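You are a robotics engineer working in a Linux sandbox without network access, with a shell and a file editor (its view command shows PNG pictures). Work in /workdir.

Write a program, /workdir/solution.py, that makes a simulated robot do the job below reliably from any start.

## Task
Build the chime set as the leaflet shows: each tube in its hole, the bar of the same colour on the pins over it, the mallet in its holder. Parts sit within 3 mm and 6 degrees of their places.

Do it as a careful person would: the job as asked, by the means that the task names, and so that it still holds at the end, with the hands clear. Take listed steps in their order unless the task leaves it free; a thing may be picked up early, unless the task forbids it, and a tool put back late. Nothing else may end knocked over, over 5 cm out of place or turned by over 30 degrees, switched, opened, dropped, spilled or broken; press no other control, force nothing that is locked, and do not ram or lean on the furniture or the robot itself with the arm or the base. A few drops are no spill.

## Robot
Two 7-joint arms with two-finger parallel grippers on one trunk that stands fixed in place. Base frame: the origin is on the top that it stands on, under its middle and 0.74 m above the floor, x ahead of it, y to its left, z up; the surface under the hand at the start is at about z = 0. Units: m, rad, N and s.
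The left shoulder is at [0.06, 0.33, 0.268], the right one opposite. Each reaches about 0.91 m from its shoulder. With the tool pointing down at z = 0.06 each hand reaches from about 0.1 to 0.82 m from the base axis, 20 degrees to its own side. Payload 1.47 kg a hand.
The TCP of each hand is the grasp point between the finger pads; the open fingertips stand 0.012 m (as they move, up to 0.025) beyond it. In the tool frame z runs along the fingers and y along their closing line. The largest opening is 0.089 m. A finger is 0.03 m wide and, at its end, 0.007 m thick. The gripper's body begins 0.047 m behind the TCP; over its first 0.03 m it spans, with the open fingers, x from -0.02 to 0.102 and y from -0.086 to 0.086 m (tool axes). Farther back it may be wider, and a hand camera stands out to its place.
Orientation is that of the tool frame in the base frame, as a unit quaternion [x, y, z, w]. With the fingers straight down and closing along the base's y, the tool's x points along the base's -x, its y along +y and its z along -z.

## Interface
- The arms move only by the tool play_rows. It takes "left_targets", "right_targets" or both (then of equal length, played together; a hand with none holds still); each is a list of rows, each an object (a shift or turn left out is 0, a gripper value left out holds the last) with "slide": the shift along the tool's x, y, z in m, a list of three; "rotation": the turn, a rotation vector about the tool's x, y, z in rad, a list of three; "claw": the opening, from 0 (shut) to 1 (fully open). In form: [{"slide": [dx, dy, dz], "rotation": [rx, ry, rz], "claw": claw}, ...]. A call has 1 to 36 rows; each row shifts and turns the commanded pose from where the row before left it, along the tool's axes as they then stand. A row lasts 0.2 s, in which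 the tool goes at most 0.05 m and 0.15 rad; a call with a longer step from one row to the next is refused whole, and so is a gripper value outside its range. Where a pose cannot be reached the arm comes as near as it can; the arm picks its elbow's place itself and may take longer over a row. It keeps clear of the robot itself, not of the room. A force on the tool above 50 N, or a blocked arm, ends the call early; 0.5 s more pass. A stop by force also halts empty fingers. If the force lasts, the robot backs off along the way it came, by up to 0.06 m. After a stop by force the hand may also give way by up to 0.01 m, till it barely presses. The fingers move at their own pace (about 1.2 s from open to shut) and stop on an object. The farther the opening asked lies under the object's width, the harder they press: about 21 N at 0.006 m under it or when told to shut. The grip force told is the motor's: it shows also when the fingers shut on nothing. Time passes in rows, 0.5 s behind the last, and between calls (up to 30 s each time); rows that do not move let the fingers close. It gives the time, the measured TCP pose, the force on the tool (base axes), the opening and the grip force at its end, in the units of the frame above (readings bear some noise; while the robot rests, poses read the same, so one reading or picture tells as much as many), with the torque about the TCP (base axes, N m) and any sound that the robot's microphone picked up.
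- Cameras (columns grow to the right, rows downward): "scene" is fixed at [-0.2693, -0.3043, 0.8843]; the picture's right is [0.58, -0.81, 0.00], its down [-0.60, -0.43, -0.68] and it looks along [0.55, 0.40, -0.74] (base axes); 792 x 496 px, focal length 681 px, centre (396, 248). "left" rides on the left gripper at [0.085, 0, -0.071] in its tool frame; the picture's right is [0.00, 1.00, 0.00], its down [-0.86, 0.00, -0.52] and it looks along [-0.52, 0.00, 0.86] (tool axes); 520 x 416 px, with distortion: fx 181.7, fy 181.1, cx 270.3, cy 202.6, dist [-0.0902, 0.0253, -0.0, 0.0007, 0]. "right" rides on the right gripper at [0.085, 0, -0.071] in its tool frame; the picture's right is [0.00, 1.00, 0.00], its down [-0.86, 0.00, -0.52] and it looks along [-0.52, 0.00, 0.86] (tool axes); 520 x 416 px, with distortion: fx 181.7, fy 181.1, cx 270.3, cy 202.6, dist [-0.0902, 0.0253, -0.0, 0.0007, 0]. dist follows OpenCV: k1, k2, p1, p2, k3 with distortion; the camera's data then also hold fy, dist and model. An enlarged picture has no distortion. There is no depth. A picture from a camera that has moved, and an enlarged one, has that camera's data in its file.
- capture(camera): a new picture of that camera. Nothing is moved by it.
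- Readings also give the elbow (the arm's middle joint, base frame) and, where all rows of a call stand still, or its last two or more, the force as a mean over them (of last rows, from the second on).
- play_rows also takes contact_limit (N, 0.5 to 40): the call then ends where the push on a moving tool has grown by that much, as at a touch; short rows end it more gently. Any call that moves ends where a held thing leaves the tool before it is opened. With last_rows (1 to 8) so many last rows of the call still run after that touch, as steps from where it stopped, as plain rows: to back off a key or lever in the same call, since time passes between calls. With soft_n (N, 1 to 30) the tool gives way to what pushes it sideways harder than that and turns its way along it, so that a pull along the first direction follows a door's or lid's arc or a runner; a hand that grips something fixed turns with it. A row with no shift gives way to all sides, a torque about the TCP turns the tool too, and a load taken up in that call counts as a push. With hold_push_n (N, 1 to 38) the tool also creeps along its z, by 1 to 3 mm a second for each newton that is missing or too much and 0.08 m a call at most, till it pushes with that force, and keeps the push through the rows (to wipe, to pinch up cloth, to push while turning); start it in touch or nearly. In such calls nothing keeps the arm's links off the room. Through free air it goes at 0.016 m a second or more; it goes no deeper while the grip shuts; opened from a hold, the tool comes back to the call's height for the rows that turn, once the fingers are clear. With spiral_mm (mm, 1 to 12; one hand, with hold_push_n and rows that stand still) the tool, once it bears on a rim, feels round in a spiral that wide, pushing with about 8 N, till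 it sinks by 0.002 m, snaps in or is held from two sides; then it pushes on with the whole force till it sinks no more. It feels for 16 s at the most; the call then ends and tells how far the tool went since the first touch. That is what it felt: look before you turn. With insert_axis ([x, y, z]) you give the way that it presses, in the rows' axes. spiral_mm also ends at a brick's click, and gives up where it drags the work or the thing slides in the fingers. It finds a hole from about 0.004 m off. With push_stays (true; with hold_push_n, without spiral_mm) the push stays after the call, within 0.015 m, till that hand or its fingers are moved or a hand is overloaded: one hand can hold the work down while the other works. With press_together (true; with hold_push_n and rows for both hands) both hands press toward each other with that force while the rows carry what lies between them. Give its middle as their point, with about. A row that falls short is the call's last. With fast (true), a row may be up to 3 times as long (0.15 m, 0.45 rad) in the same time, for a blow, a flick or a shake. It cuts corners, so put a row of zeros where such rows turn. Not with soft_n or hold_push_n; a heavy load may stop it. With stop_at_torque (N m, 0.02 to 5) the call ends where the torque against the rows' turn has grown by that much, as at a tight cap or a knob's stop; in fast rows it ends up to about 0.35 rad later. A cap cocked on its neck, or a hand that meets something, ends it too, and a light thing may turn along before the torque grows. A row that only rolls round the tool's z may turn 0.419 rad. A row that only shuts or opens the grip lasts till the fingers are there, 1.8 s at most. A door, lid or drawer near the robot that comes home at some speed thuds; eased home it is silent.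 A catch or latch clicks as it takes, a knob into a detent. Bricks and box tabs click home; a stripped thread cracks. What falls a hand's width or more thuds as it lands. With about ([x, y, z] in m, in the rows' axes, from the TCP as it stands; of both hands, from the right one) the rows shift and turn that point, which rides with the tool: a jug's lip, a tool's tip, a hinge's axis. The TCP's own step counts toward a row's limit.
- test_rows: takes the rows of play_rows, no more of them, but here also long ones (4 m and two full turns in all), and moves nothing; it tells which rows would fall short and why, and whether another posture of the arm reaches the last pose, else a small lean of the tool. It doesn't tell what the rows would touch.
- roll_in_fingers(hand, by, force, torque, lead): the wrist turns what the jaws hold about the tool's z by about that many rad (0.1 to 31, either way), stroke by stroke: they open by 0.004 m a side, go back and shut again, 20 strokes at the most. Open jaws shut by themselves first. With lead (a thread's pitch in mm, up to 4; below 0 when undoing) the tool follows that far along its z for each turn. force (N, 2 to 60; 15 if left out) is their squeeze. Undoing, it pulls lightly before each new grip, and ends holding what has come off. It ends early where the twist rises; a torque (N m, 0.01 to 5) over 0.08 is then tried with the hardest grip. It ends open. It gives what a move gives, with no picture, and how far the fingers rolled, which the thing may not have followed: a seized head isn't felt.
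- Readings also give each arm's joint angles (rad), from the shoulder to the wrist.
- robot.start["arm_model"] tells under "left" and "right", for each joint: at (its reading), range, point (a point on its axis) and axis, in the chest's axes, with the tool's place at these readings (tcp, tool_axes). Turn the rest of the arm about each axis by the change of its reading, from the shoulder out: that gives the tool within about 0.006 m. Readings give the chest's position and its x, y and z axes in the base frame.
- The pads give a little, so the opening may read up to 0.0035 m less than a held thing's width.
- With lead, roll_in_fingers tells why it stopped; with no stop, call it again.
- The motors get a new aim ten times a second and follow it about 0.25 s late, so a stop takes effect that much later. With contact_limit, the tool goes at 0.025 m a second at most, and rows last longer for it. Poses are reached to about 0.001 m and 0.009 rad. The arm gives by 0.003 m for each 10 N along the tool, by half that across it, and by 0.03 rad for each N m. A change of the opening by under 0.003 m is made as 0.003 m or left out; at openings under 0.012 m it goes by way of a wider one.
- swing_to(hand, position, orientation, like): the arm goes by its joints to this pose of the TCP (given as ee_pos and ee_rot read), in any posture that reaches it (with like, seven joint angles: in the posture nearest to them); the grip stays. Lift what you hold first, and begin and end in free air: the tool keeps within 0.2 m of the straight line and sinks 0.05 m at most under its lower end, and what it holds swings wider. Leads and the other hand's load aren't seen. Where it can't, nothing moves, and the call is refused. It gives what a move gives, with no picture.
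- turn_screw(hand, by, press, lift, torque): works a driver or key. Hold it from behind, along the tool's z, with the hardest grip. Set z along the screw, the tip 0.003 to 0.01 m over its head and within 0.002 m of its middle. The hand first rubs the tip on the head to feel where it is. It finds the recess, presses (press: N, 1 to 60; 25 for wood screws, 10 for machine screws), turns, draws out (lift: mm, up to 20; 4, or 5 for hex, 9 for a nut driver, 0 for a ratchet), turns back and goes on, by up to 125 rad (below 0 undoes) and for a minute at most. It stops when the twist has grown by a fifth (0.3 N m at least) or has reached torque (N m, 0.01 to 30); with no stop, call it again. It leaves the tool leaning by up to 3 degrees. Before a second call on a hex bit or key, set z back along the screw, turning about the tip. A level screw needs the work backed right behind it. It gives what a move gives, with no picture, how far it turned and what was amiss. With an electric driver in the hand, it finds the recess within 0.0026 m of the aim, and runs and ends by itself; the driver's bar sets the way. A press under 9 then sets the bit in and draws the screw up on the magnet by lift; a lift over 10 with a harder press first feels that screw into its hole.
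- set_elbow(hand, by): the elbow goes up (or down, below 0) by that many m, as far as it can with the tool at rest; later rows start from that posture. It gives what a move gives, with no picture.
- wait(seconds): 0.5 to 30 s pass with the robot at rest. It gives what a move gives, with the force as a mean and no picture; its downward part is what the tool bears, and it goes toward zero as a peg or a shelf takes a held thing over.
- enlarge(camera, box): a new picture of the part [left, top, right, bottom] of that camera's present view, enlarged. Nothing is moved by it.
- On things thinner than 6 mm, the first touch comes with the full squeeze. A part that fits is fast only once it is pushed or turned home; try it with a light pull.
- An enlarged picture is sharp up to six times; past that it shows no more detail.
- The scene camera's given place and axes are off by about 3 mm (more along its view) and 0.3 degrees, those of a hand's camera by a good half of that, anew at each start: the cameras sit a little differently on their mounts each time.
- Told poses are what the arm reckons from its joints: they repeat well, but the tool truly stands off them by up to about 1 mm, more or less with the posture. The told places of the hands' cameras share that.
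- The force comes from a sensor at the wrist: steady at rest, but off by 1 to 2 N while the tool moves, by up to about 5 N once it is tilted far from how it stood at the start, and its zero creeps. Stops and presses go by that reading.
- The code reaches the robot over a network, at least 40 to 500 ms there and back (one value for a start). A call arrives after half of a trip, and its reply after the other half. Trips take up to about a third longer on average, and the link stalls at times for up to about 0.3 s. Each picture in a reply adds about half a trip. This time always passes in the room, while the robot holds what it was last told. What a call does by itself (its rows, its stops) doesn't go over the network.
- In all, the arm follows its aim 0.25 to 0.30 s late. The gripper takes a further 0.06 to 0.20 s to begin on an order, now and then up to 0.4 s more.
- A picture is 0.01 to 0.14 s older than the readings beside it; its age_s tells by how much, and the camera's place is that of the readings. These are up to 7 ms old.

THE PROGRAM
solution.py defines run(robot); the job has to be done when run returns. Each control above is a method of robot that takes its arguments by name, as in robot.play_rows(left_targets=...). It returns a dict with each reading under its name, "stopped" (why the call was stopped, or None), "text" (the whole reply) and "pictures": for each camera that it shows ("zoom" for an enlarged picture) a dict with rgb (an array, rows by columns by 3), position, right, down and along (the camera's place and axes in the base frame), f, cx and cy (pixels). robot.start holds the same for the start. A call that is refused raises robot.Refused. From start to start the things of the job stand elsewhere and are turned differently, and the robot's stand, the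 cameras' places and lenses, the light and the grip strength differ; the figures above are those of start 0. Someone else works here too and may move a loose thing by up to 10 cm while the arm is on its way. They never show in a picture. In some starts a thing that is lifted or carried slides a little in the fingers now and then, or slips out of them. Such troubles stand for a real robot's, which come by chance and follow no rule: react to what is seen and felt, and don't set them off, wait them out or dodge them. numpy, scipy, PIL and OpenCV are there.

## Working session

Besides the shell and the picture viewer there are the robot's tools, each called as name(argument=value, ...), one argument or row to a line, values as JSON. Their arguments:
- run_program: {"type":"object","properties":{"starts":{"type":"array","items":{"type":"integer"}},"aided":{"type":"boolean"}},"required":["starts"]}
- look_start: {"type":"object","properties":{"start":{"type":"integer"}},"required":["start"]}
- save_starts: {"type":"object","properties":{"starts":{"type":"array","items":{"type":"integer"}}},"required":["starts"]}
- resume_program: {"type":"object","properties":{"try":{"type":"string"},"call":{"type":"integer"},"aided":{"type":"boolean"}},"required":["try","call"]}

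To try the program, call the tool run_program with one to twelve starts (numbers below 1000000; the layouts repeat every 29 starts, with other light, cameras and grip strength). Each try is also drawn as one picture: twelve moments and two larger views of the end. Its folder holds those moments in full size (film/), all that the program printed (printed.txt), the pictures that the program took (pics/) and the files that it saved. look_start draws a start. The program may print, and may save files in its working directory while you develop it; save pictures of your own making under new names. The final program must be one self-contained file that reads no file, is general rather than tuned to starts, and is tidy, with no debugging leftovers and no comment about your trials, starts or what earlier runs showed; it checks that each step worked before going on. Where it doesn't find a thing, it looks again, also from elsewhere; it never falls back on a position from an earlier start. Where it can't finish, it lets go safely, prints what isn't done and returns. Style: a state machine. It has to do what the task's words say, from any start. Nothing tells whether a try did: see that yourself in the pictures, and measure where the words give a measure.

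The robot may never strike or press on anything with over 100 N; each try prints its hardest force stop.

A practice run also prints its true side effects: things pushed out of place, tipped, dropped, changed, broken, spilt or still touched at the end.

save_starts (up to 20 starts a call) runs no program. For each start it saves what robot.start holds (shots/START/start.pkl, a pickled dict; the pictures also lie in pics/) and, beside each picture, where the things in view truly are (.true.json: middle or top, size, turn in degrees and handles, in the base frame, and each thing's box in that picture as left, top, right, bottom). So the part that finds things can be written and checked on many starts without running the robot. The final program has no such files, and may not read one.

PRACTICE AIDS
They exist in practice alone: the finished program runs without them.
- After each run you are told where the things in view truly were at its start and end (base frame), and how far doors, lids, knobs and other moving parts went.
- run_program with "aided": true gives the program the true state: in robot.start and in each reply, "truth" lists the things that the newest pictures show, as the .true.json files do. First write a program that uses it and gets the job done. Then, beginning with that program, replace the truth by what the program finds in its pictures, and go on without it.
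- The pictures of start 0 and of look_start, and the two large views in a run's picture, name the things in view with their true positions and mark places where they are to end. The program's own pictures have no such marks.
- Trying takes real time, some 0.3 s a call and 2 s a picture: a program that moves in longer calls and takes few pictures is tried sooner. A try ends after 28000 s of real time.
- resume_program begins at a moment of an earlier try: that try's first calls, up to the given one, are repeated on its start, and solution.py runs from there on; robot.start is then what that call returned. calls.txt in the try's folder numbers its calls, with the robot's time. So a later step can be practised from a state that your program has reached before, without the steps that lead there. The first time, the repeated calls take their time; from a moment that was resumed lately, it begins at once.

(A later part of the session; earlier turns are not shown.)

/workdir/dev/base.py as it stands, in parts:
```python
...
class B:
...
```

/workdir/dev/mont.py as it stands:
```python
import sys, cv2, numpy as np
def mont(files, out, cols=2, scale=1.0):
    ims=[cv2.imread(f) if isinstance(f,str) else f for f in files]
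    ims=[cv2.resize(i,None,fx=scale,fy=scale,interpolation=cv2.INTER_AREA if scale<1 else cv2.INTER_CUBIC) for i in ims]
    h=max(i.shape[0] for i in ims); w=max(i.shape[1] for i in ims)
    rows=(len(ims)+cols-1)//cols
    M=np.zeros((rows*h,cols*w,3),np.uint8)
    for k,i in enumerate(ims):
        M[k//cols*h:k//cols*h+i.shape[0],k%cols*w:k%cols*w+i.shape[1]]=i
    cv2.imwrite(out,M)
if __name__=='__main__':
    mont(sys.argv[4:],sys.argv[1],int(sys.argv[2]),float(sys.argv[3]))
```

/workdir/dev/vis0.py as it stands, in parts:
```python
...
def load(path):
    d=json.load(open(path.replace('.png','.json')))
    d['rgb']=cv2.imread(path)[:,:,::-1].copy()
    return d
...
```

```bash
cd /workdir; ls -la . dev runs view | head -150; cat dev/vis0.py; cat dev/base.py
```

```text
.:
total 36
drwxr-xr-x  8 agent agent 4096 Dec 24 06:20 .
drwxr-xr-x 22 root  root  4096 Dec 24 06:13 ..
drwxr-xr-x  2 agent agent 4096 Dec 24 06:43 dev
drwxr-xr-x  2 agent agent 4096 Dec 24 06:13 pics
drwxr-xr-x  8 agent agent 4096 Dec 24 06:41 runs
drwxr-xr-x 31 agent agent 4096 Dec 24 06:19 shots
-rw-r--r--  1 agent agent 3387 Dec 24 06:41 solution.py
drwxr-xr-x  3 agent agent 4096 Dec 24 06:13 start0
drwxr-xr-x  2 agent agent 4096 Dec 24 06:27 view

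dev:
total 44
drwxr-xr-x 2 agent agent 4096 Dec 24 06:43 .
drwxr-xr-x 8 agent agent 4096 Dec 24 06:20 ..
-rw-r--r-- 1 agent agent 1804 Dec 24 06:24 base.py
-rw-r--r-- 1 agent agent  624 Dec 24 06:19 mont.py
-rw-r--r-- 1 agent agent  761 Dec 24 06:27 t1.py
-rw-r--r-- 1 agent agent 3305 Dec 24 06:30 t2.py
-rw-r--r-- 1 agent agent 3160 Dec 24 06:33 t3.py
-rw-r--r-- 1 agent agent 1614 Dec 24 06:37 t4.py
-rw-r--r-- 1 agent agent 2097 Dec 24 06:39 t5.py
-rw-r--r-- 1 agent agent  420 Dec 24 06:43 t6.py
-rw-r--r-- 1 agent agent 1592 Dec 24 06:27 vis0.py

runs:
total 32
drwxr-xr-x 8 agent agent 4096 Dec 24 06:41 .
drwxr-xr-x 8 agent agent 4096 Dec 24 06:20 ..
drwxr-xr-x 3 agent agent 4096 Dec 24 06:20 003_start7
drwxr-xr-x 4 agent agent 4096 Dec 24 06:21 004_start0
drwxr-xr-x 4 agent agent 4096 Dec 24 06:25 005_start0
drwxr-xr-x 4 agent agent 4096 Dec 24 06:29 006_start0
drwxr-xr-x 4 agent agent 4096 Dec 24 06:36 007_start0
drwxr-xr-x 4 agent agent 4096 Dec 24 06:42 008_start0

view:
total 8280
drwxr-xr-x 2 agent agent    4096 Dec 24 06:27 .
drwxr-xr-x 8 agent agent    4096 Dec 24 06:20 ..
-rw-r--r-- 1 agent agent 1145933 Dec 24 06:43 m1.png
-rw-r--r-- 1 agent agent 2628941 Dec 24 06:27 m2.png
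-rw-r--r-- 1 agent agent  787594 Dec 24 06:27 z10.png
-rw-r--r-- 1 agent agent  792275 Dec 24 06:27 z13.png
-rw-r--r-- 1 agent agent  710209 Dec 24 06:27 z16.png
-rw-r--r-- 1 agent agent  841131 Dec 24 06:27 z30.png
-rw-r--r-- 1 agent agent  687156 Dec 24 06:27 z44.png
-rw-r--r-- 1 agent agent  862251 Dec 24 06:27 z8.png
import numpy as np, cv2, json
from scipy.optimize import least_squares
from scipy.spatial.transform import Rotation as Rot
from scipy.ndimage import map_coordinates
def load(path):
    d=json.load(open(path.replace('.png','.json')))
    d['rgb']=cv2.imread(path)[:,:,::-1].copy()
    return d
class View:
    def __init__(s,d):
        s.rgb=d['rgb']; s.pos=np.array(d['position'],float)
        s.R=Rot.from_matrix(np.array([d['right'],d['down'],d['along']],float).T).as_matrix()
        s.f=np.array([d['f'],d.get('fy',d['f'])]); s.c=np.array([d['cx'],d['cy']])-0.5
        s.dist=np.array(d.get('dist',[0]*5),float)
        s.img=cv2.GaussianBlur(np.sqrt(s.rgb.astype(np.float32)/255)*0+s.rgb.astype(np.float32),(0,0),0.8)
    def project(s,P,b=None):
        pos,R=s.pos,s.R
        if b is not None:
            pos=pos+R@b[:3]; R=R@Rot.from_rotvec(b[3:]).as_matrix()
        q=(np.asarray(P)-pos)@R
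        x=q[...,:2]/q[...,2:]
        r2=(x**2).sum(-1,keepdims=True)
        return x*(1+s.dist[0]*r2+s.dist[1]*r2**2)*s.f+s.c
    def ray(s,uv):
        x=(np.asarray(uv,float)-s.c)/s.f; x0=x.copy()
        for _ in range(20):
            r2=(x**2).sum(-1,keepdims=True); x=x0/(1+s.dist[0]*r2+s.dist[1]*r2**2)
        d=np.concatenate([x,np.ones(x.shape[:-1]+(1,))],-1)@s.R.T
        return d/np.linalg.norm(d,axis=-1,keepdims=True)
    def plane(s,uv,z):
        d=s.ray(uv); return s.pos+d*((z-s.pos[2])/d[...,2:])
def tri(obs):
    A=np.zeros((3,3));b=np.zeros(3)
    for v,uv in obs:
        d=v.ray(uv); M=np.eye(3)-np.outer(d,d); A+=M; b+=M@v.pos
    return np.linalg.solve(A,b)
import numpy as np, pickle, time
from scipy.spatial.transform import Rotation as Rot
DOWN=np.diag([-1.,1,-1])
def rz(a): return Rot.from_rotvec([0,0,a]).as_matrix()
def rv(v): return Rot.from_rotvec(v).as_matrix()
class B:
    def __init__(s,robot):
        s.robot=robot; s.r=robot.start
    def pose(s,h):
        return np.array(s.r[h+'_ee_pos']),Rot.from_quat(s.r[h+'_ee_rot']).as_matrix()
    def rows(s,h,p,R,claw=None,step=0.04,astep=0.12):
        p0,R0=s.pose(h); p=np.array(p,float)
        w=Rot.from_matrix(R0.T@R).as_rotvec()
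        n=int(max(1,np.ceil(np.linalg.norm(p-p0)/step),np.ceil(np.linalg.norm(w)/astep)))
        out=[]
        for i in range(n):
            Ri=R0@rv(w*i/n)
            row={'slide':(Ri.T@(p-p0)/n).tolist(),'rotation':(w/n).tolist()}
            if claw is not None: row['claw']=claw
            out.append(row)
        return out
    def go(s,h,p,R,claw=None,**k):
        s.r=s.robot.play_rows(**{h+'_targets':s.rows(h,p,R,claw)},**k)
        p1,R1=s.pose(h)
        print('go',h,np.round(p,4),'err mm',np.round((p1-p)*1000,1),'rot mrad',np.round(Rot.from_matrix(R1@R.T).as_rotvec()*1000,1),s.r['stopped'],s.r[h+'_joint angles'],s.r[h+'_contact_force'],s.r[h+'_finger_gap'],s.r['time_s'])
        return s.r
    def look(s,h,P,half):
        p,R=s.pose(h)
        c=R.T@(np.array(P)-p)-np.array([0.085,0,-0.071])
        x=c[1]; y=c@[-0.855,0,-0.518]; z=c@[-0.518,0,0.855]
        x/=z;y/=z;r2=x*x+y*y;k=1-0.0902*r2+0.0253*r2*r2
        u=270.3+181.7*x*k; v=202.6+181.1*y*k
        w=half/z*181.7
        box=[max(0,u-w),max(0,v-0.8*w),min(520,u+w),min(416,v+0.8*w)]
        r=s.robot.enlarge(camera=h,box=[int(b) for b in box])
        print('look',h,P,box,r['text'],{k:(v if k!='rgb' else v.shape) for k,v in r['pictures']['zoom'].items()})
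        return r
```

```bash
cd /workdir; cat dev/t3.py; cat dev/t4.py; cat shots/0/pics/000_scene.true.json | head -120; cat shots/0/pics/000_left.json
```

```text
import sys; sys.path.insert(0,'dev')
from vis0 import *
np.set_printoptions(precision=2,suppress=True,linewidth=160)
files=[f'runs/005_start0/pics/{k:03d}_zoom.png' for k in (8,10,13,16)]+[f'runs/006_start0/pics/{k:03d}_zoom.png' for k in (37,38,42,43,46,47)]
V=[View(load(f)) for f in files]
def circle(c,r,n=24,a0=0,a1=2*np.pi):
    a=a0+(np.arange(n)+.5)/n*(a1-a0)
    o=np.stack([np.cos(a),np.sin(a),0*a],1); t=np.stack([-np.sin(a),np.cos(a),0*a],1)
    return c+r*o,t,o
def post(c,r,h,eye):
    d=eye[:2]-c[:2]; D=np.hypot(*d); a=np.arctan2(d[1],d[0]); w=np.arccos(min(r/D,.99))
    out=[circle(c,r,8,a-w,a+w),circle(c+[0,0,h],r,3,a+w,a+w+0.7),circle(c+[0,0,h],r,3,a-w-0.7,a-w)]
    for s in (1,-1):
        o=np.array([np.cos(a+s*w),np.sin(a+s*w),0])
        out.append((c+r*o+np.outer(np.linspace(.15,.85,4)*h,[0,0,1]),np.tile([0,0,1.],(4,1)),np.tile(o,(4,1))))
    return out
names='x y z yaw pitch rh rp hp hx hy hz hr'.split()+[f's{i}' for i in range(5)]+'bx by bz rx ry rz'.split()
x0=np.array([.287,.1895,.084,0,.045,.0135,.006,.017,.051,-.149,.004,.005,.0436,.041,.039,.0356,.0337,0,0,0,0,0,0]+[0]*(3*len(V)))
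def model(x,v,k):
    R=Rot.from_rotvec([0,0,x[3]]).as_matrix(); o=x[:3]+x[23+3*k:26+3*k]; eye=R.T@(v.pos-o); E=[]
    for i in range(5):
        y=(2-i)*x[4]
        E.append(circle(np.array([0,y,0]),x[5]))
        for s in (1,-1): E+=post(np.array([s*x[12+i],y,0]),x[6],x[7],eye)
    E.append(circle(x[8:11],x[11],12))
    P,T,O=[np.concatenate(a) for a in zip(*E)]
    return P@R.T+o,T@R.T,O@R.T
def search(v,u,n,rng):
    s=np.arange(-rng,rng+.01,0.5)
    pts=u[:,None]+n[:,None]*s[None,:,None]
    L=cv2.remap(v.img.mean(2),pts[...,0].astype(np.float32),pts[...,1].astype(np.float32),cv2.INTER_LINEAR)
    g=np.gradient(L,axis=1)*2
    k=np.argmax((g*np.exp(-(s/rng)**2))[:,1:-1],1)+1; i=np.arange(len(u))
    a,b,c=g[i,k-1],g[i,k],g[i,k+1]
    off=s[k]+0.5*np.clip(0.5*(a-c)/np.minimum(a-2*b+c,-1e-6),-1,1)
    h,w=v.rgb.shape[:2]
    return off,(b>4)&(u[:,0]>rng)&(u[:,0]<w-rng)&(u[:,1]>rng)&(u[:,1]<h-rng)
x=x0.copy()
for rng in (14,10,6,4,3,3):
    obs=[]
    for k,v in enumerate(V):
        P,T,O=model(x,v,k); b=x[17:23]; u=v.project(P,b); t=v.project(P+1e-4*T,b)-u; n=np.stack([t[:,1],-t[:,0]],1); n/=np.linalg.norm(n,axis=1,keepdims=True)
        n*=np.sign(((v.project(P+1e-4*O,b)-u)*n).sum(1))[:,None]
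        off,ok=search(v,u,n,rng); obs.append((u+n*off[:,None],n,ok))
    def res(x):
        r=[((v.project(model(x,v,k)[0],x[17:23])-o[0])*o[1]).sum(1)[o[2]] for k,(v,o) in enumerate(zip(V,obs))]
        return np.concatenate(r+[x[23:]/0.0003*0.5,x[17:20]/0.003*0.5,x[20:23]/0.005*0.5])
    sol=least_squares(res,x,loss='cauchy',f_scale=0.5,x_scale=0.001,max_nfev=8); x=sol.x
    print(rng,np.median(abs(sol.fun)))
print({n:round(a*1000,2) for n,a in zip(names,x.tolist())}); print(x[23:].reshape(-1,3)*1000)
ims=[]
for k,v in enumerate(V):
    im=cv2.resize(v.rgb[:,:,::-1],None,fx=1.5,fy=1.5)
    for p in v.project(model(x,v,k)[0],x[17:23]): cv2.circle(im,tuple(np.round((p+.5)*1.5-.5).astype(int).tolist()),1,(0,255,0),-1)
    ims.append(im)
from mont import mont
mont([ims[i] for i in (1,2,4,7)],'view/m1.png',2)
import numpy as np, pickle, re
from scipy.spatial.transform import Rotation as Rot
np.set_printoptions(precision=3,suppress=True,linewidth=160)
st=pickle.load(open('shots/0/start.pkl','rb'))
def fk(h,q):
    m=st['arm_model'][h]; R=np.eye(3); t=np.zeros(3); P=[];A=[]
    for i in range(7):
        a=np.array(m['axis'][i]); a=a/np.linalg.norm(a); p=np.array(m['point'][i])
        P.append(R@p+t);A.append(R@a)
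        Ri=Rot.from_rotvec(a*(q[i]-m['at'][i])).as_matrix()
        t=R@(p-Ri@p)+t; R=R@Ri
    c=np.array([0,0,.268])
    return R@m['tcp']+t+c,R@np.array(m['tool_axes']).T,np.array(P)+c,np.array(A)
def track(h,q,p1,R1,W=np.ones(7)):
    p0,R0,_,_=fk(h,q); w=Rot.from_matrix(R1@R0.T).as_rotvec()
    for s in np.r_[np.linspace(0,1,40),1,1]:
        p,R,P,A=fk(h,q)
        e=np.r_[p0+s*(p1-p0)-p,Rot.from_matrix(Rot.from_rotvec(w*s).as_matrix()@R0@R.T).as_rotvec()]
        J=np.vstack([np.cross(A,p-P).T,A.T])
        q=q+W*(J.T@np.linalg.solve((J*W)@J.T+1e-6*np.eye(6),e))
    return q
for run in ('005','006','007'):
    Q={h:np.array(st[h+'_joint angles']) for h in ('left','right')}
    for line in open(f'runs/{run}_start0/printed.txt'):
        if not line.startswith('go'): continue
        h=line.split()[1]; br=re.findall(r'\[([^\]]*)\]',line)
        q=np.array(eval('['+br[3]+']')); tgt=np.array(br[0].split(),float)+np.array(br[1].split(),float)/1000
        p,R,_,_=fk(h,q)
        if np.abs(q-Q[h]).max()>0.15: print(h,tgt,'fkerr',(p-tgt)*1000,'pred-act',track(h,Q[h],p,R)-q,'dq',q-Q[h])
        Q[h]=q
for h in ('left','right'):
    p,R,P,A=fk(h,np.zeros(7)); print(h,p,R,P,A,sep='\n')
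{"time_s": 0.0, "things": [{"name": "resonator tube", "centre": [0.208, -0.071, 0.05], "size": [0.03, 0.029, 0.075], "yaw": 141.0, "tilt": 0, "foot_top_z": [0.012, 0.087], "box": [448, 349, 471, 393]}, {"name": "chime bar", "centre": [0.285, 0.457, 0.025], "size": [0.026, 0.158, 0.005], "yaw": -90.0, "tilt": 0, "foot_top_z": [0.022, 0.027], "box": [196, 177, 269, 233]}, {"name": "resonator tube", "centre": [0.352, -0.027, 0.045], "size": [0.03, 0.029, 0.066], "yaw": -29.0, "tilt": 0, "foot_top_z": [0.012, 0.078], "box": [474, 275, 496, 314]}, {"name": "chime bar", "centre": [0.285, 0.369, 0.025], "size": [0.026, 0.149, 0.005], "yaw": -90.0, "tilt": 0, "foot_top_z": [0.022, 0.027], "box": [234, 197, 295, 253]}, {"name": "resonator tube", "centre": [0.279, -0.126, 0.041], "size": [0.03, 0.029, 0.058], "yaw": -46.0, "tilt": 0, "foot_top_z": [0.012, 0.07], "box": [505, 341, 530, 378]}, {"name": "chime bar", "centre": [0.285, 0.545, 0.025], "size": [0.026, 0.141, 0.005], "yaw": -90.0, "tilt": 0, "foot_top_z": [0.022, 0.027], "box": [186, 162, 232, 199]}, {"name": "resonator tube", "centre": [0.168, -0.013, 0.024], "size": [0.03, 0.029, 0.048], "yaw": -28.0, "tilt": 0, "foot_top_z": [0.0, 0.048], "box": [398, 363, 419, 397]}, {"name": "chime bar", "centre": [0.285, 0.413, 0.025], "size": [0.026, 0.129, 0.005], "yaw": -90.0, "tilt": 0, "foot_top_z": [0.022, 0.027], "box": [220, 191, 281, 239]}, {"name": "resonator tube", "centre": [0.419, -0.12, 0.014], "size": [0.03, 0.029, 0.042], "yaw": 78.0, "tilt": 86, "foot_top_z": [-0.002, 0.03], "box": [540, 294, 569, 322]}, {"name": "chime bar", "centre": [0.285, 0.501, 0.025], "size": [0.026, 0.122, 0.005], "yaw": -90.0, "tilt": 0, "foot_top_z": [0.022, 0.027], "box": [191, 173, 245, 217]}, {"name": "chime mallet", "centre": [0.34, -0.17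, 0.101], "size": [0.024, 0.024, 0.177], "yaw": -90.0, "tilt": 0, "foot_top_z": [0.012, 0.189], "box": [561, 280, 590, 346]}, {"name": "sliding door", "centre": [0.54, 0.169, 0.301], "handles": [[0.485, -0.28, 0.285]], "moves": "slides", "axis": [0.0, 1.0, 0.0], "now": 0.97, "shut_open": [0.0, 0.97], "box": [214, 0, 792, 347]}, {"name": "chime set leaflet", "centre": [0.456, 0.18, 0.149], "size": [0.42, 0.11, 0.297], "yaw": -90.0, "tilt": 0, "foot_top_z": [0.0, 0.297], "box": [305, 36, 547, 295]}, {"name": "chime frame", "centre": [0.285, 0.177, 0.064], "size": [0.298, 0.136, 0.104], "yaw": -90.0, "tilt": 0, "foot_top_z": [0.012, 0.116], "box": [256, 187, 455, 341]}, {"name": "chime work board", "centre": [0.285, 0.18, 0.026], "size": [0.79, 0.2, 0.052], "yaw": -90.0, "tilt": 0, "foot_top_z": [0.0, 0.052], "box": [187, 157, 599, 456]}]}{"position": [0.2988, 0.0777, 0.456], "right": [-0.0002, 1.0, -0.001], "down": [0.8553, 0.0007, 0.5182], "along": [0.5182, -0.0007, -0.8553], "f": 181.7, "cx": 270.3, "cy": 202.6, "fy": 181.1, "dist": [-0.0902, 0.0253, -0.0, 0.0007, 0], "model": "radial", "age_s": 0.038}
```

View /workdir/start0/pics/000_scene.png

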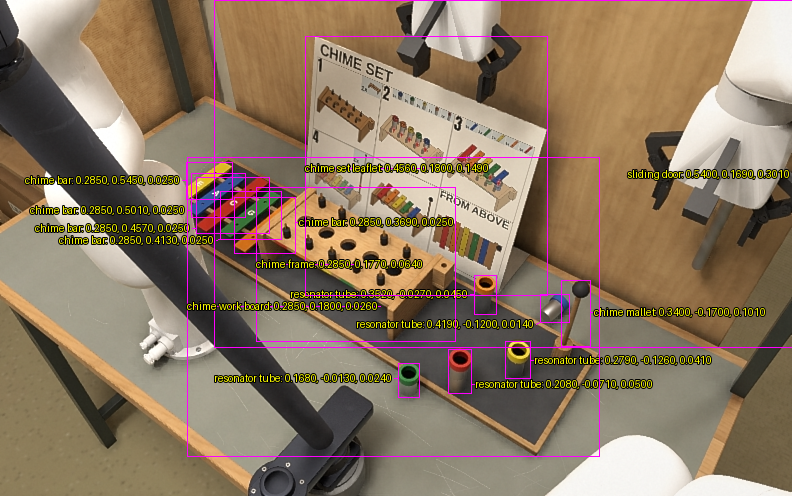

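```bash
cd /workdir; ls runs/005_start0/pics/*.png runs/007_start0/pics/*.png | tr '\n' ' '; python3 dev/mont.py view/m1.png 3 1 runs/007_start0/pics/{006,012,023,026,030,035,048,049,055}_zoom.png; python3 dev/mont.py view/m2.png 3 1 runs/007_start0/pics/{059,066,074,077,081}_zoom.png runs/006_start0/pics/{037,042,046,047}_zoom.png
```

```text
runs/005_start0/pics/000_left.png runs/005_start0/pics/000_right.png runs/005_start0/pics/000_scene.png runs/005_start0/pics/004_left.png runs/005_start0/pics/006_zoom.png runs/005_start0/pics/008_zoom.png runs/005_start0/pics/010_zoom.png runs/005_start0/pics/013_zoom.png runs/005_start0/pics/014_zoom.png runs/005_start0/pics/016_zoom.png runs/005_start0/pics/020_left.png runs/005_start0/pics/021_zoom.png runs/005_start0/pics/022_zoom.png runs/005_start0/pics/027_left.png runs/005_start0/pics/028_zoom.png runs/005_start0/pics/030_zoom.png runs/005_start0/pics/034_right.png runs/005_start0/pics/036_right.png runs/005_start0/pics/037_zoom.png runs/005_start0/pics/038_zoom.png runs/005_start0/pics/039_zoom.png runs/005_start0/pics/043_right.png runs/005_start0/pics/044_zoom.png runs/005_start0/pics/045_zoom.png runs/005_start0/pics/046_scene.png runs/007_start0/pics/000_left.png runs/007_start0/pics/000_right.png runs/007_start0/pics/000_scene.png runs/007_start0/pics/006_zoom.png runs/007_start0/pics/012_zoom.png runs/007_start0/pics/022_right.png runs/007_start0/pics/023_zoom.png runs/007_start0/pics/026_zoom.png runs/007_start0/pics/028_scene.png runs/007_start0/pics/030_zoom.png runs/007_start0/pics/035_zoom.png runs/007_start0/pics/048_zoom.png runs/007_start0/pics/049_zoom.png runs/007_start0/pics/053_scene.png runs/007_start0/pics/055_zoom.png runs/007_start0/pics/059_zoom.png runs/007_start0/pics/066_zoom.png runs/007_start0/pics/073_left.png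 runs/007_start0/pics/074_zoom.png runs/007_start0/pics/077_zoom.png runs/007_start0/pics/079_scene.png runs/007_start0/pics/081_zoom.png 
```

View /workdir/view/m1.png

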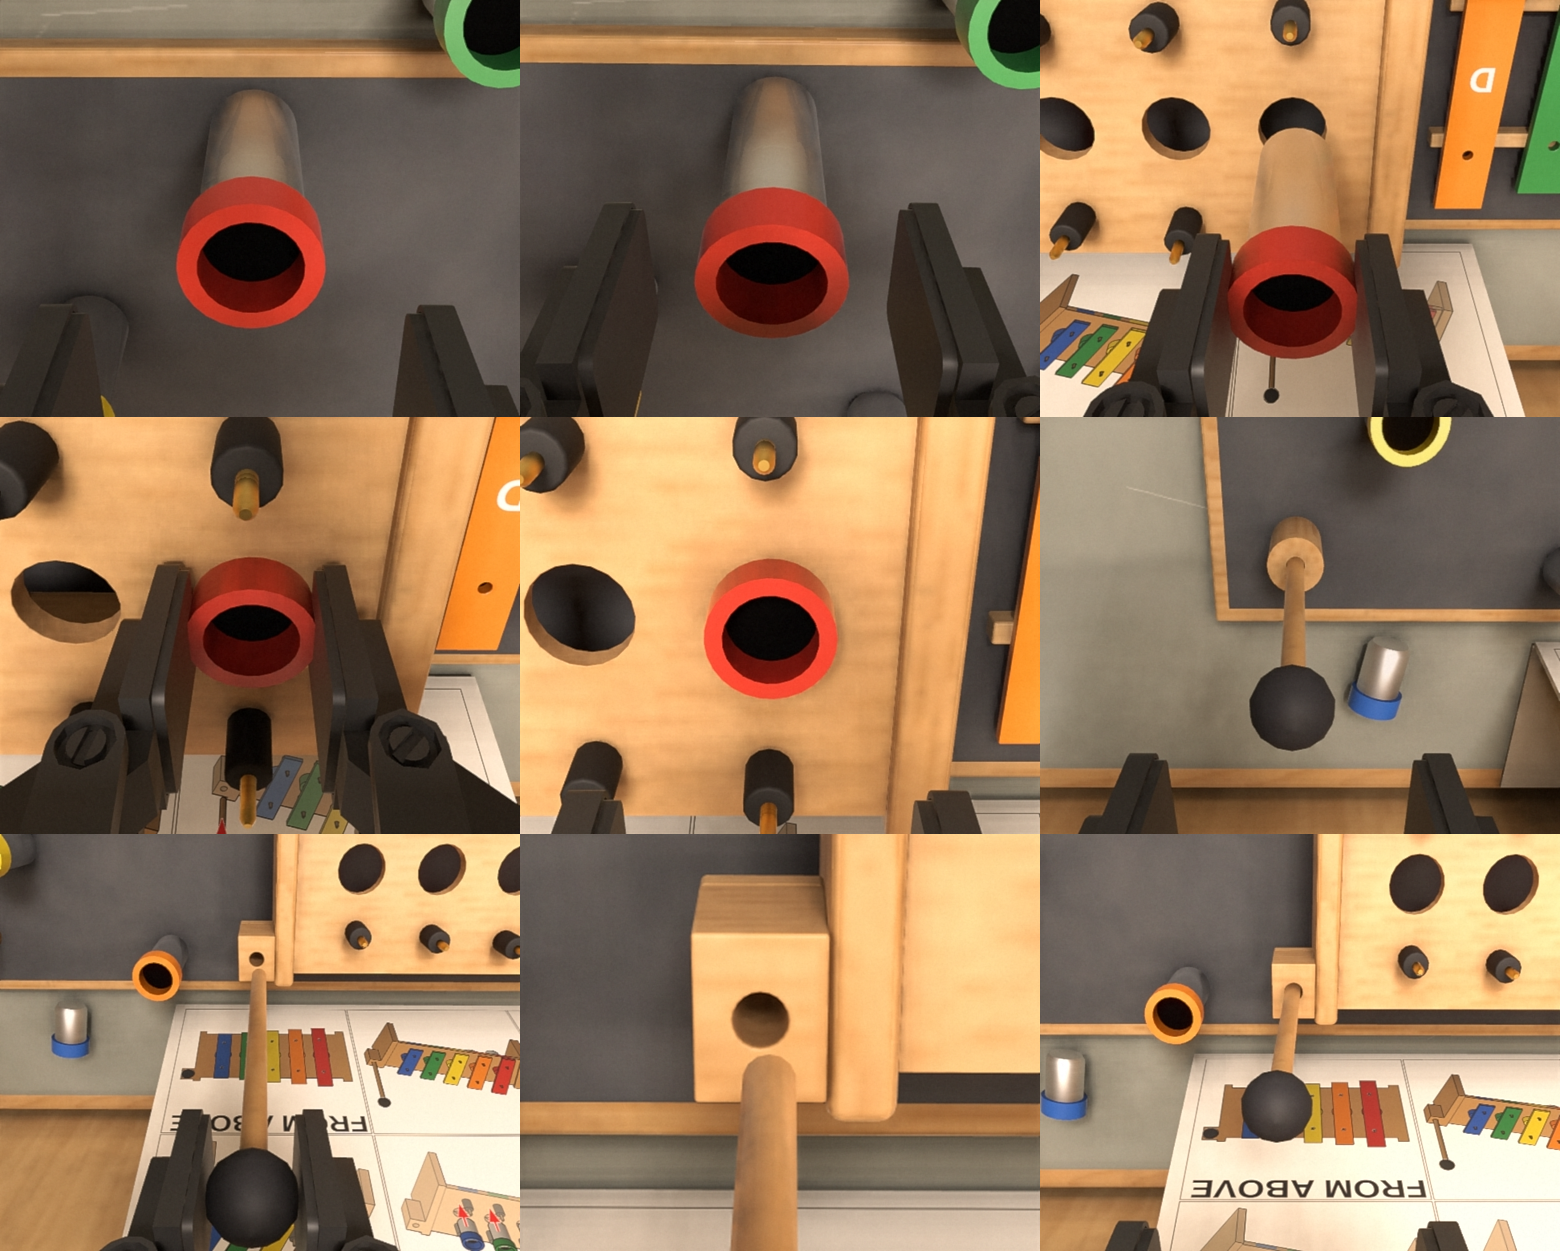

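View /workdir/view/m2.png

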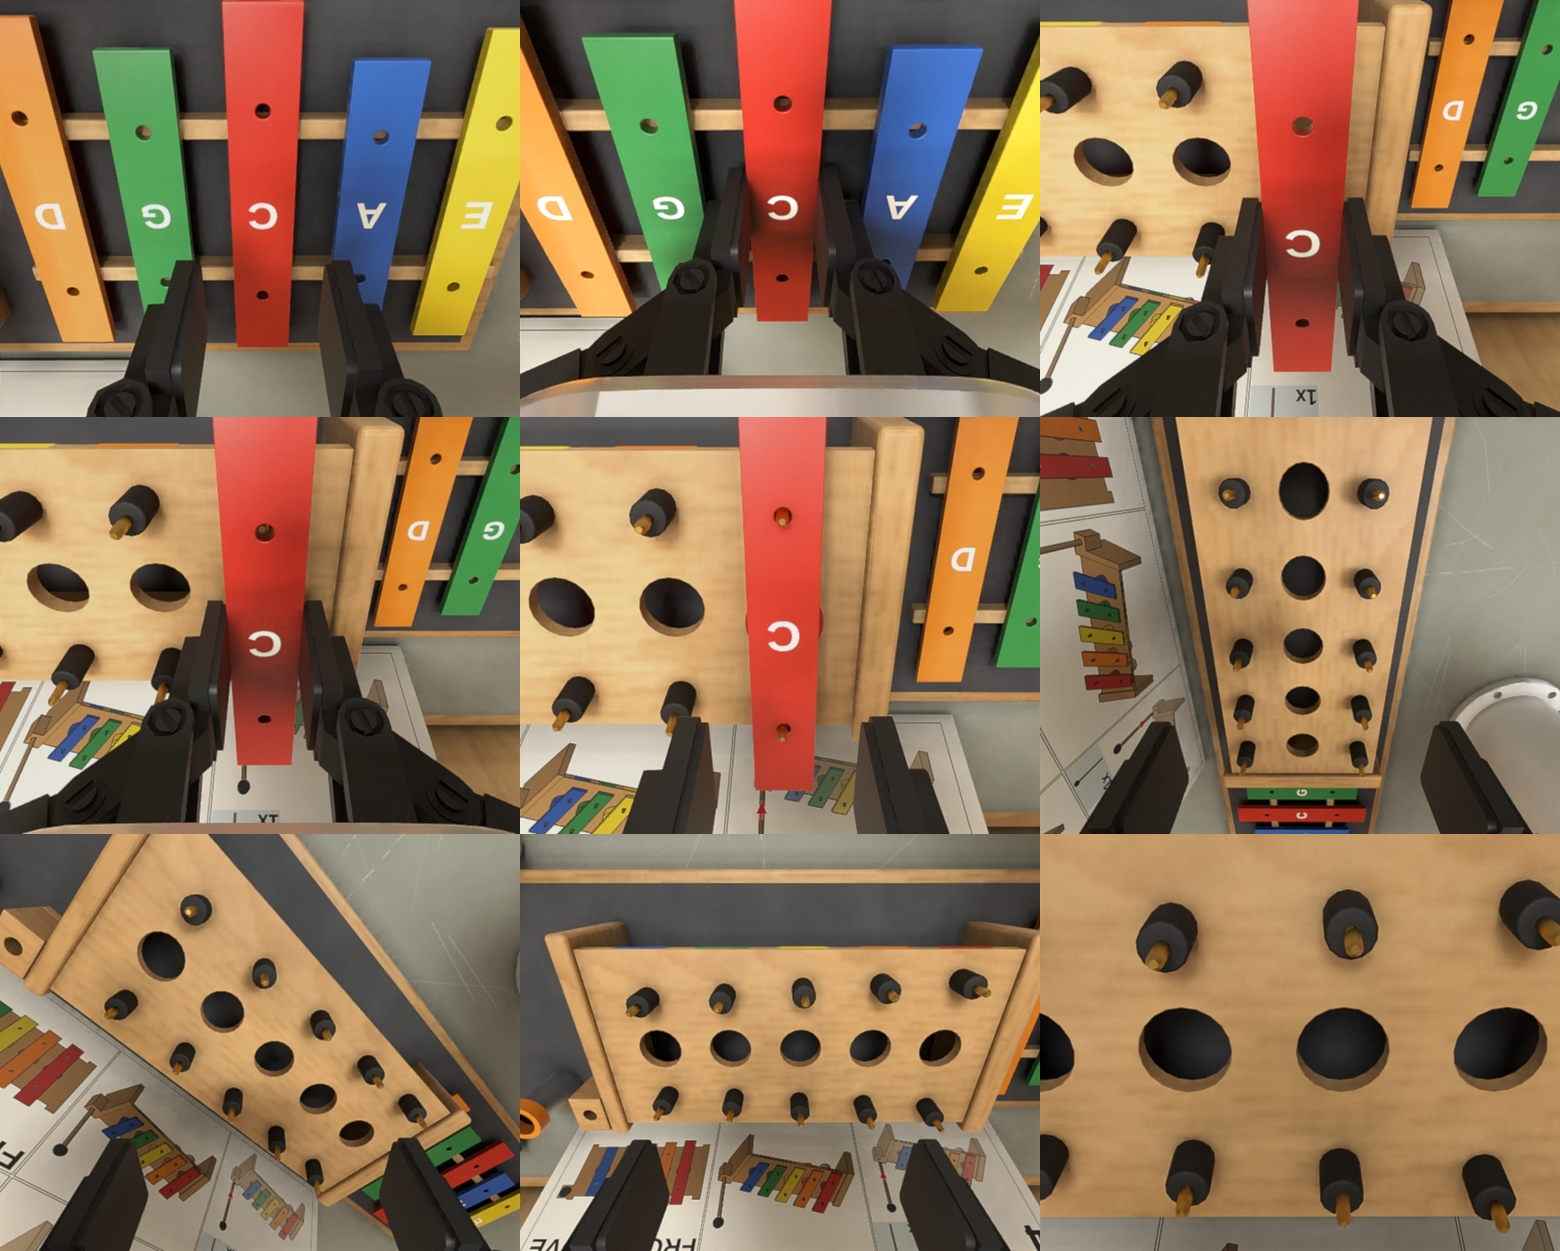

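```bash
cd /workdir; cat > dev/truth.py <<'EOF'
import json, numpy as np, glob
LEN={0.075:'red',0.066:'orange',0.058:'yellow',0.048:'green',0.042:'blue'}
BLEN={0.158:'red',0.149:'orange',0.141:'yellow',0.129:'green',0.122:'blue'}
def things(k):
    out={}
    for cam in ('scene','left','right'):
        for t in json.load(open(f'/workdir/shots/{k}/pics/000_{cam}.true.json'))['things']:
            n=t['name']
            if n=='resonator tube': n='tube '+LEN[min(LEN,key=lambda l:abs(l-t['size'][2]))]
            if n=='chime bar': n='bar '+BLEN[min(BLEN,key=lambda l:abs(l-t['size'][1]))]
            out[n]=t
    return out
if __name__=='__main__':
    for k in range(29):
        T=things(k); b=T['chime work board']['centre']
        s=f"{k:2d} B({b[0]:.3f},{b[1]:.2f}) L({T['chime set leaflet']['centre'][0]-b[0]:.3f},{T['chime set leaflet']['centre'][1]-b[1]:+.3f}) "
        for c in LEN.values():
            t=T.get('tube '+c)
            if not t: s+=f' {c[0]}:?'; continue
            s+=f" {c[0]}({t['centre'][0]:.3f},{t['centre'][1]:+.3f}"+(f" LY{t['yaw']:.0f} z{t['centre'][2]:.3f}" if t['tilt']>20 else '')+')'
        print(s)
EOF
python3 dev/truth.py
```

```text
 0 B(0.285,0.18) L(0.171,+0.000)  r(0.208,-0.071) o(0.352,-0.027) y(0.279,-0.126) g(0.168,-0.013) b(0.419,-0.120 LY78 z0.014)
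 1 B(0.235,0.13) L(0.171,+0.000)  r(0.170,-0.120) o(0.285,-0.070) y(0.150,-0.238) g(0.324,-0.126) b(0.233,-0.121)
 2 B(0.235,0.13) L(0.171,+0.000)  r(0.149,-0.100) o(0.285,-0.070) y(0.120,-0.230) g(0.238,-0.055) b(0.087,-0.030 LY83 z0.014)
 3 B(0.235,0.13) L(0.171,+0.000)  r(0.136,-0.131) o(0.299,-0.093) y(0.241,-0.256) g(0.206,-0.124) b(0.144,-0.074)
 4 B(0.285,0.18) L(0.171,+0.000)  r(0.235,-0.080) o(0.303,-0.018) y(0.299,-0.231) g(0.159,+0.120 LY-104 z0.014) b(0.147,-0.056 LY88 z0.014)
 5 B(0.285,0.13) L(0.171,+0.000)  r(0.139,-0.104) o(0.362,-0.065) y(0.278,-0.213) g(0.194,-0.084) b(0.351,-0.136)
 6 B(0.285,0.13) L(0.173,+0.007)  r(0.235,-0.130) o(0.362,-0.071) y(0.219,-0.241) g(0.372,-0.125) b(0.421,-0.203 LY113 z0.014)
 7 B(0.285,0.13) L(0.171,+0.000)  r(0.154,-0.117) o(0.357,-0.056) y(0.200,-0.244) g(0.148,+0.063 LY-90 z0.014) b(0.148,+0.106 LY92 z0.014)
 8 B(0.285,0.18) L(0.171,+0.000)  r(0.167,-0.065) o(0.356,-0.042) y(0.266,-0.238) g(0.401,-0.121) b(0.256,-0.030)
 9 B(0.285,0.13) L(0.171,+0.000)  r(0.201,-0.105) o(0.305,-0.057) y(0.261,-0.285) g(0.139,+0.163 LY67 z0.014) b(0.271,-0.114)
10 B(0.285,0.13) L(0.171,+0.000)  r(0.206,-0.106) o(0.331,-0.083) y(0.163,-0.165) g(0.402,-0.211) b(0.318,-0.179)
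11 B(0.285,0.03) L(0.171,+0.000)  r(0.186,-0.212) o(0.335,-0.170) y(0.167,-0.289) g(0.438,-0.332 LY68 z0.014) b(0.302,-0.219)
12 B(0.285,0.13) L(0.171,+0.000)  r(0.154,-0.129) o(0.335,-0.070) y(0.187,-0.282) g(0.403,-0.223) b(0.350,-0.162)
13 B(0.285,0.13) L(0.171,+0.000)  r(0.146,-0.149 LY94 z0.014) o(0.309,-0.090) y(0.281,-0.205) g(0.250,-0.065) b(0.168,-0.017)
14 B(0.285,0.13) L(0.171,+0.000)  r(0.235,-0.130) o(0.349,-0.085) y(0.263,-0.235) g(0.286,-0.057) b(0.401,-0.144)
15 B(0.285,0.13) L(0.171,+0.000)  r(0.169,-0.108) o(0.338,-0.058) y(0.262,-0.279) g(0.144,-0.043 LY-86 z0.014) b(0.317,-0.171)
16 B(0.285,0.08) L(0.172,+0.034)  r(0.139,-0.152 LY86 z0.014) o(0.372,-0.129) y(0.286,-0.328) g(0.168,-0.117) b(0.330,-0.195)
17 B(0.285,0.13) L(0.171,+0.000)  r(0.165,-0.095) o(0.308,-0.055) y(0.264,-0.239) g(0.382,-0.135) b(0.301,-0.134)
18 B(0.285,0.18) L(0.175,-0.012)  r(0.235,-0.080) o(0.335,-0.020) y(0.187,-0.158) g(0.223,-0.029) b(0.287,-0.058)
19 B(0.285,0.13) L(0.171,+0.000)  r(0.148,-0.107) o(0.354,-0.089) y(0.224,-0.303 LY-5 z0.014) g(0.224,-0.075) b(0.292,-0.079)
20 B(0.285,0.13) L(0.171,+0.000)  r(0.137,-0.130) o(0.310,-0.059) y(0.261,-0.177) g(0.158,+0.078 LY66 z0.014) b(0.403,-0.146)
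21 B(0.285,0.13) L(0.171,+0.000)  r(0.149,-0.108) o(0.370,-0.055) y(0.155,-0.220 LY89 z0.014) g(0.282,-0.124) b(0.402,-0.164)
22 B(0.285,0.13) L(0.171,+0.000)  r(0.229,-0.108) o(0.335,-0.070) y(0.250,-0.263) g(0.299,-0.134) b(0.409,-0.116 LY138 z0.014)
23 B(0.285,0.13) L(0.171,+0.000)  r(0.135,-0.118) o(0.335,-0.070) y(0.256,-0.181) g(0.282,-0.112) b(0.147,-0.023 LY58 z0.014)
24 B(0.235,0.08) L(0.171,+0.000)  r(0.185,-0.180) o(0.254,-0.112) y(0.206,-0.289) g(0.370,-0.273 LY-104 z0.014) b(0.137,-0.140)
25 B(0.285,0.13) L(0.171,+0.000)  r(0.235,-0.130) o(0.335,-0.070) y(0.156,-0.251 LY-92 z0.014) g(0.160,+0.221 LY-136 z0.014) b(0.373,-0.166)
26 B(0.235,0.13) L(0.172,+0.000)  r(0.103,-0.133) o(0.269,-0.068) y(0.207,-0.303) g(0.120,-0.027) b(0.224,-0.119)
27 B(0.285,0.13) L(0.171,+0.000)  r(0.142,-0.109) o(0.340,-0.058) y(0.159,-0.246) g(0.420,-0.114 LY97 z0.014) b(0.375,-0.173)
28 B(0.285,0.18) L(0.171,+0.000)  r(0.204,-0.058) o(0.360,-0.021) y(0.188,-0.151) g(0.433,-0.202 LY-100 z0.014) b(0.371,-0.117)
```

```bash
cd /workdir; python3 dev/mont.py view/m1.png 3 0.66 shots/{1,2,3,5,6,7,11,21,22,24,25,28}/pics/000_scene.png
```

```text
(no output)
```

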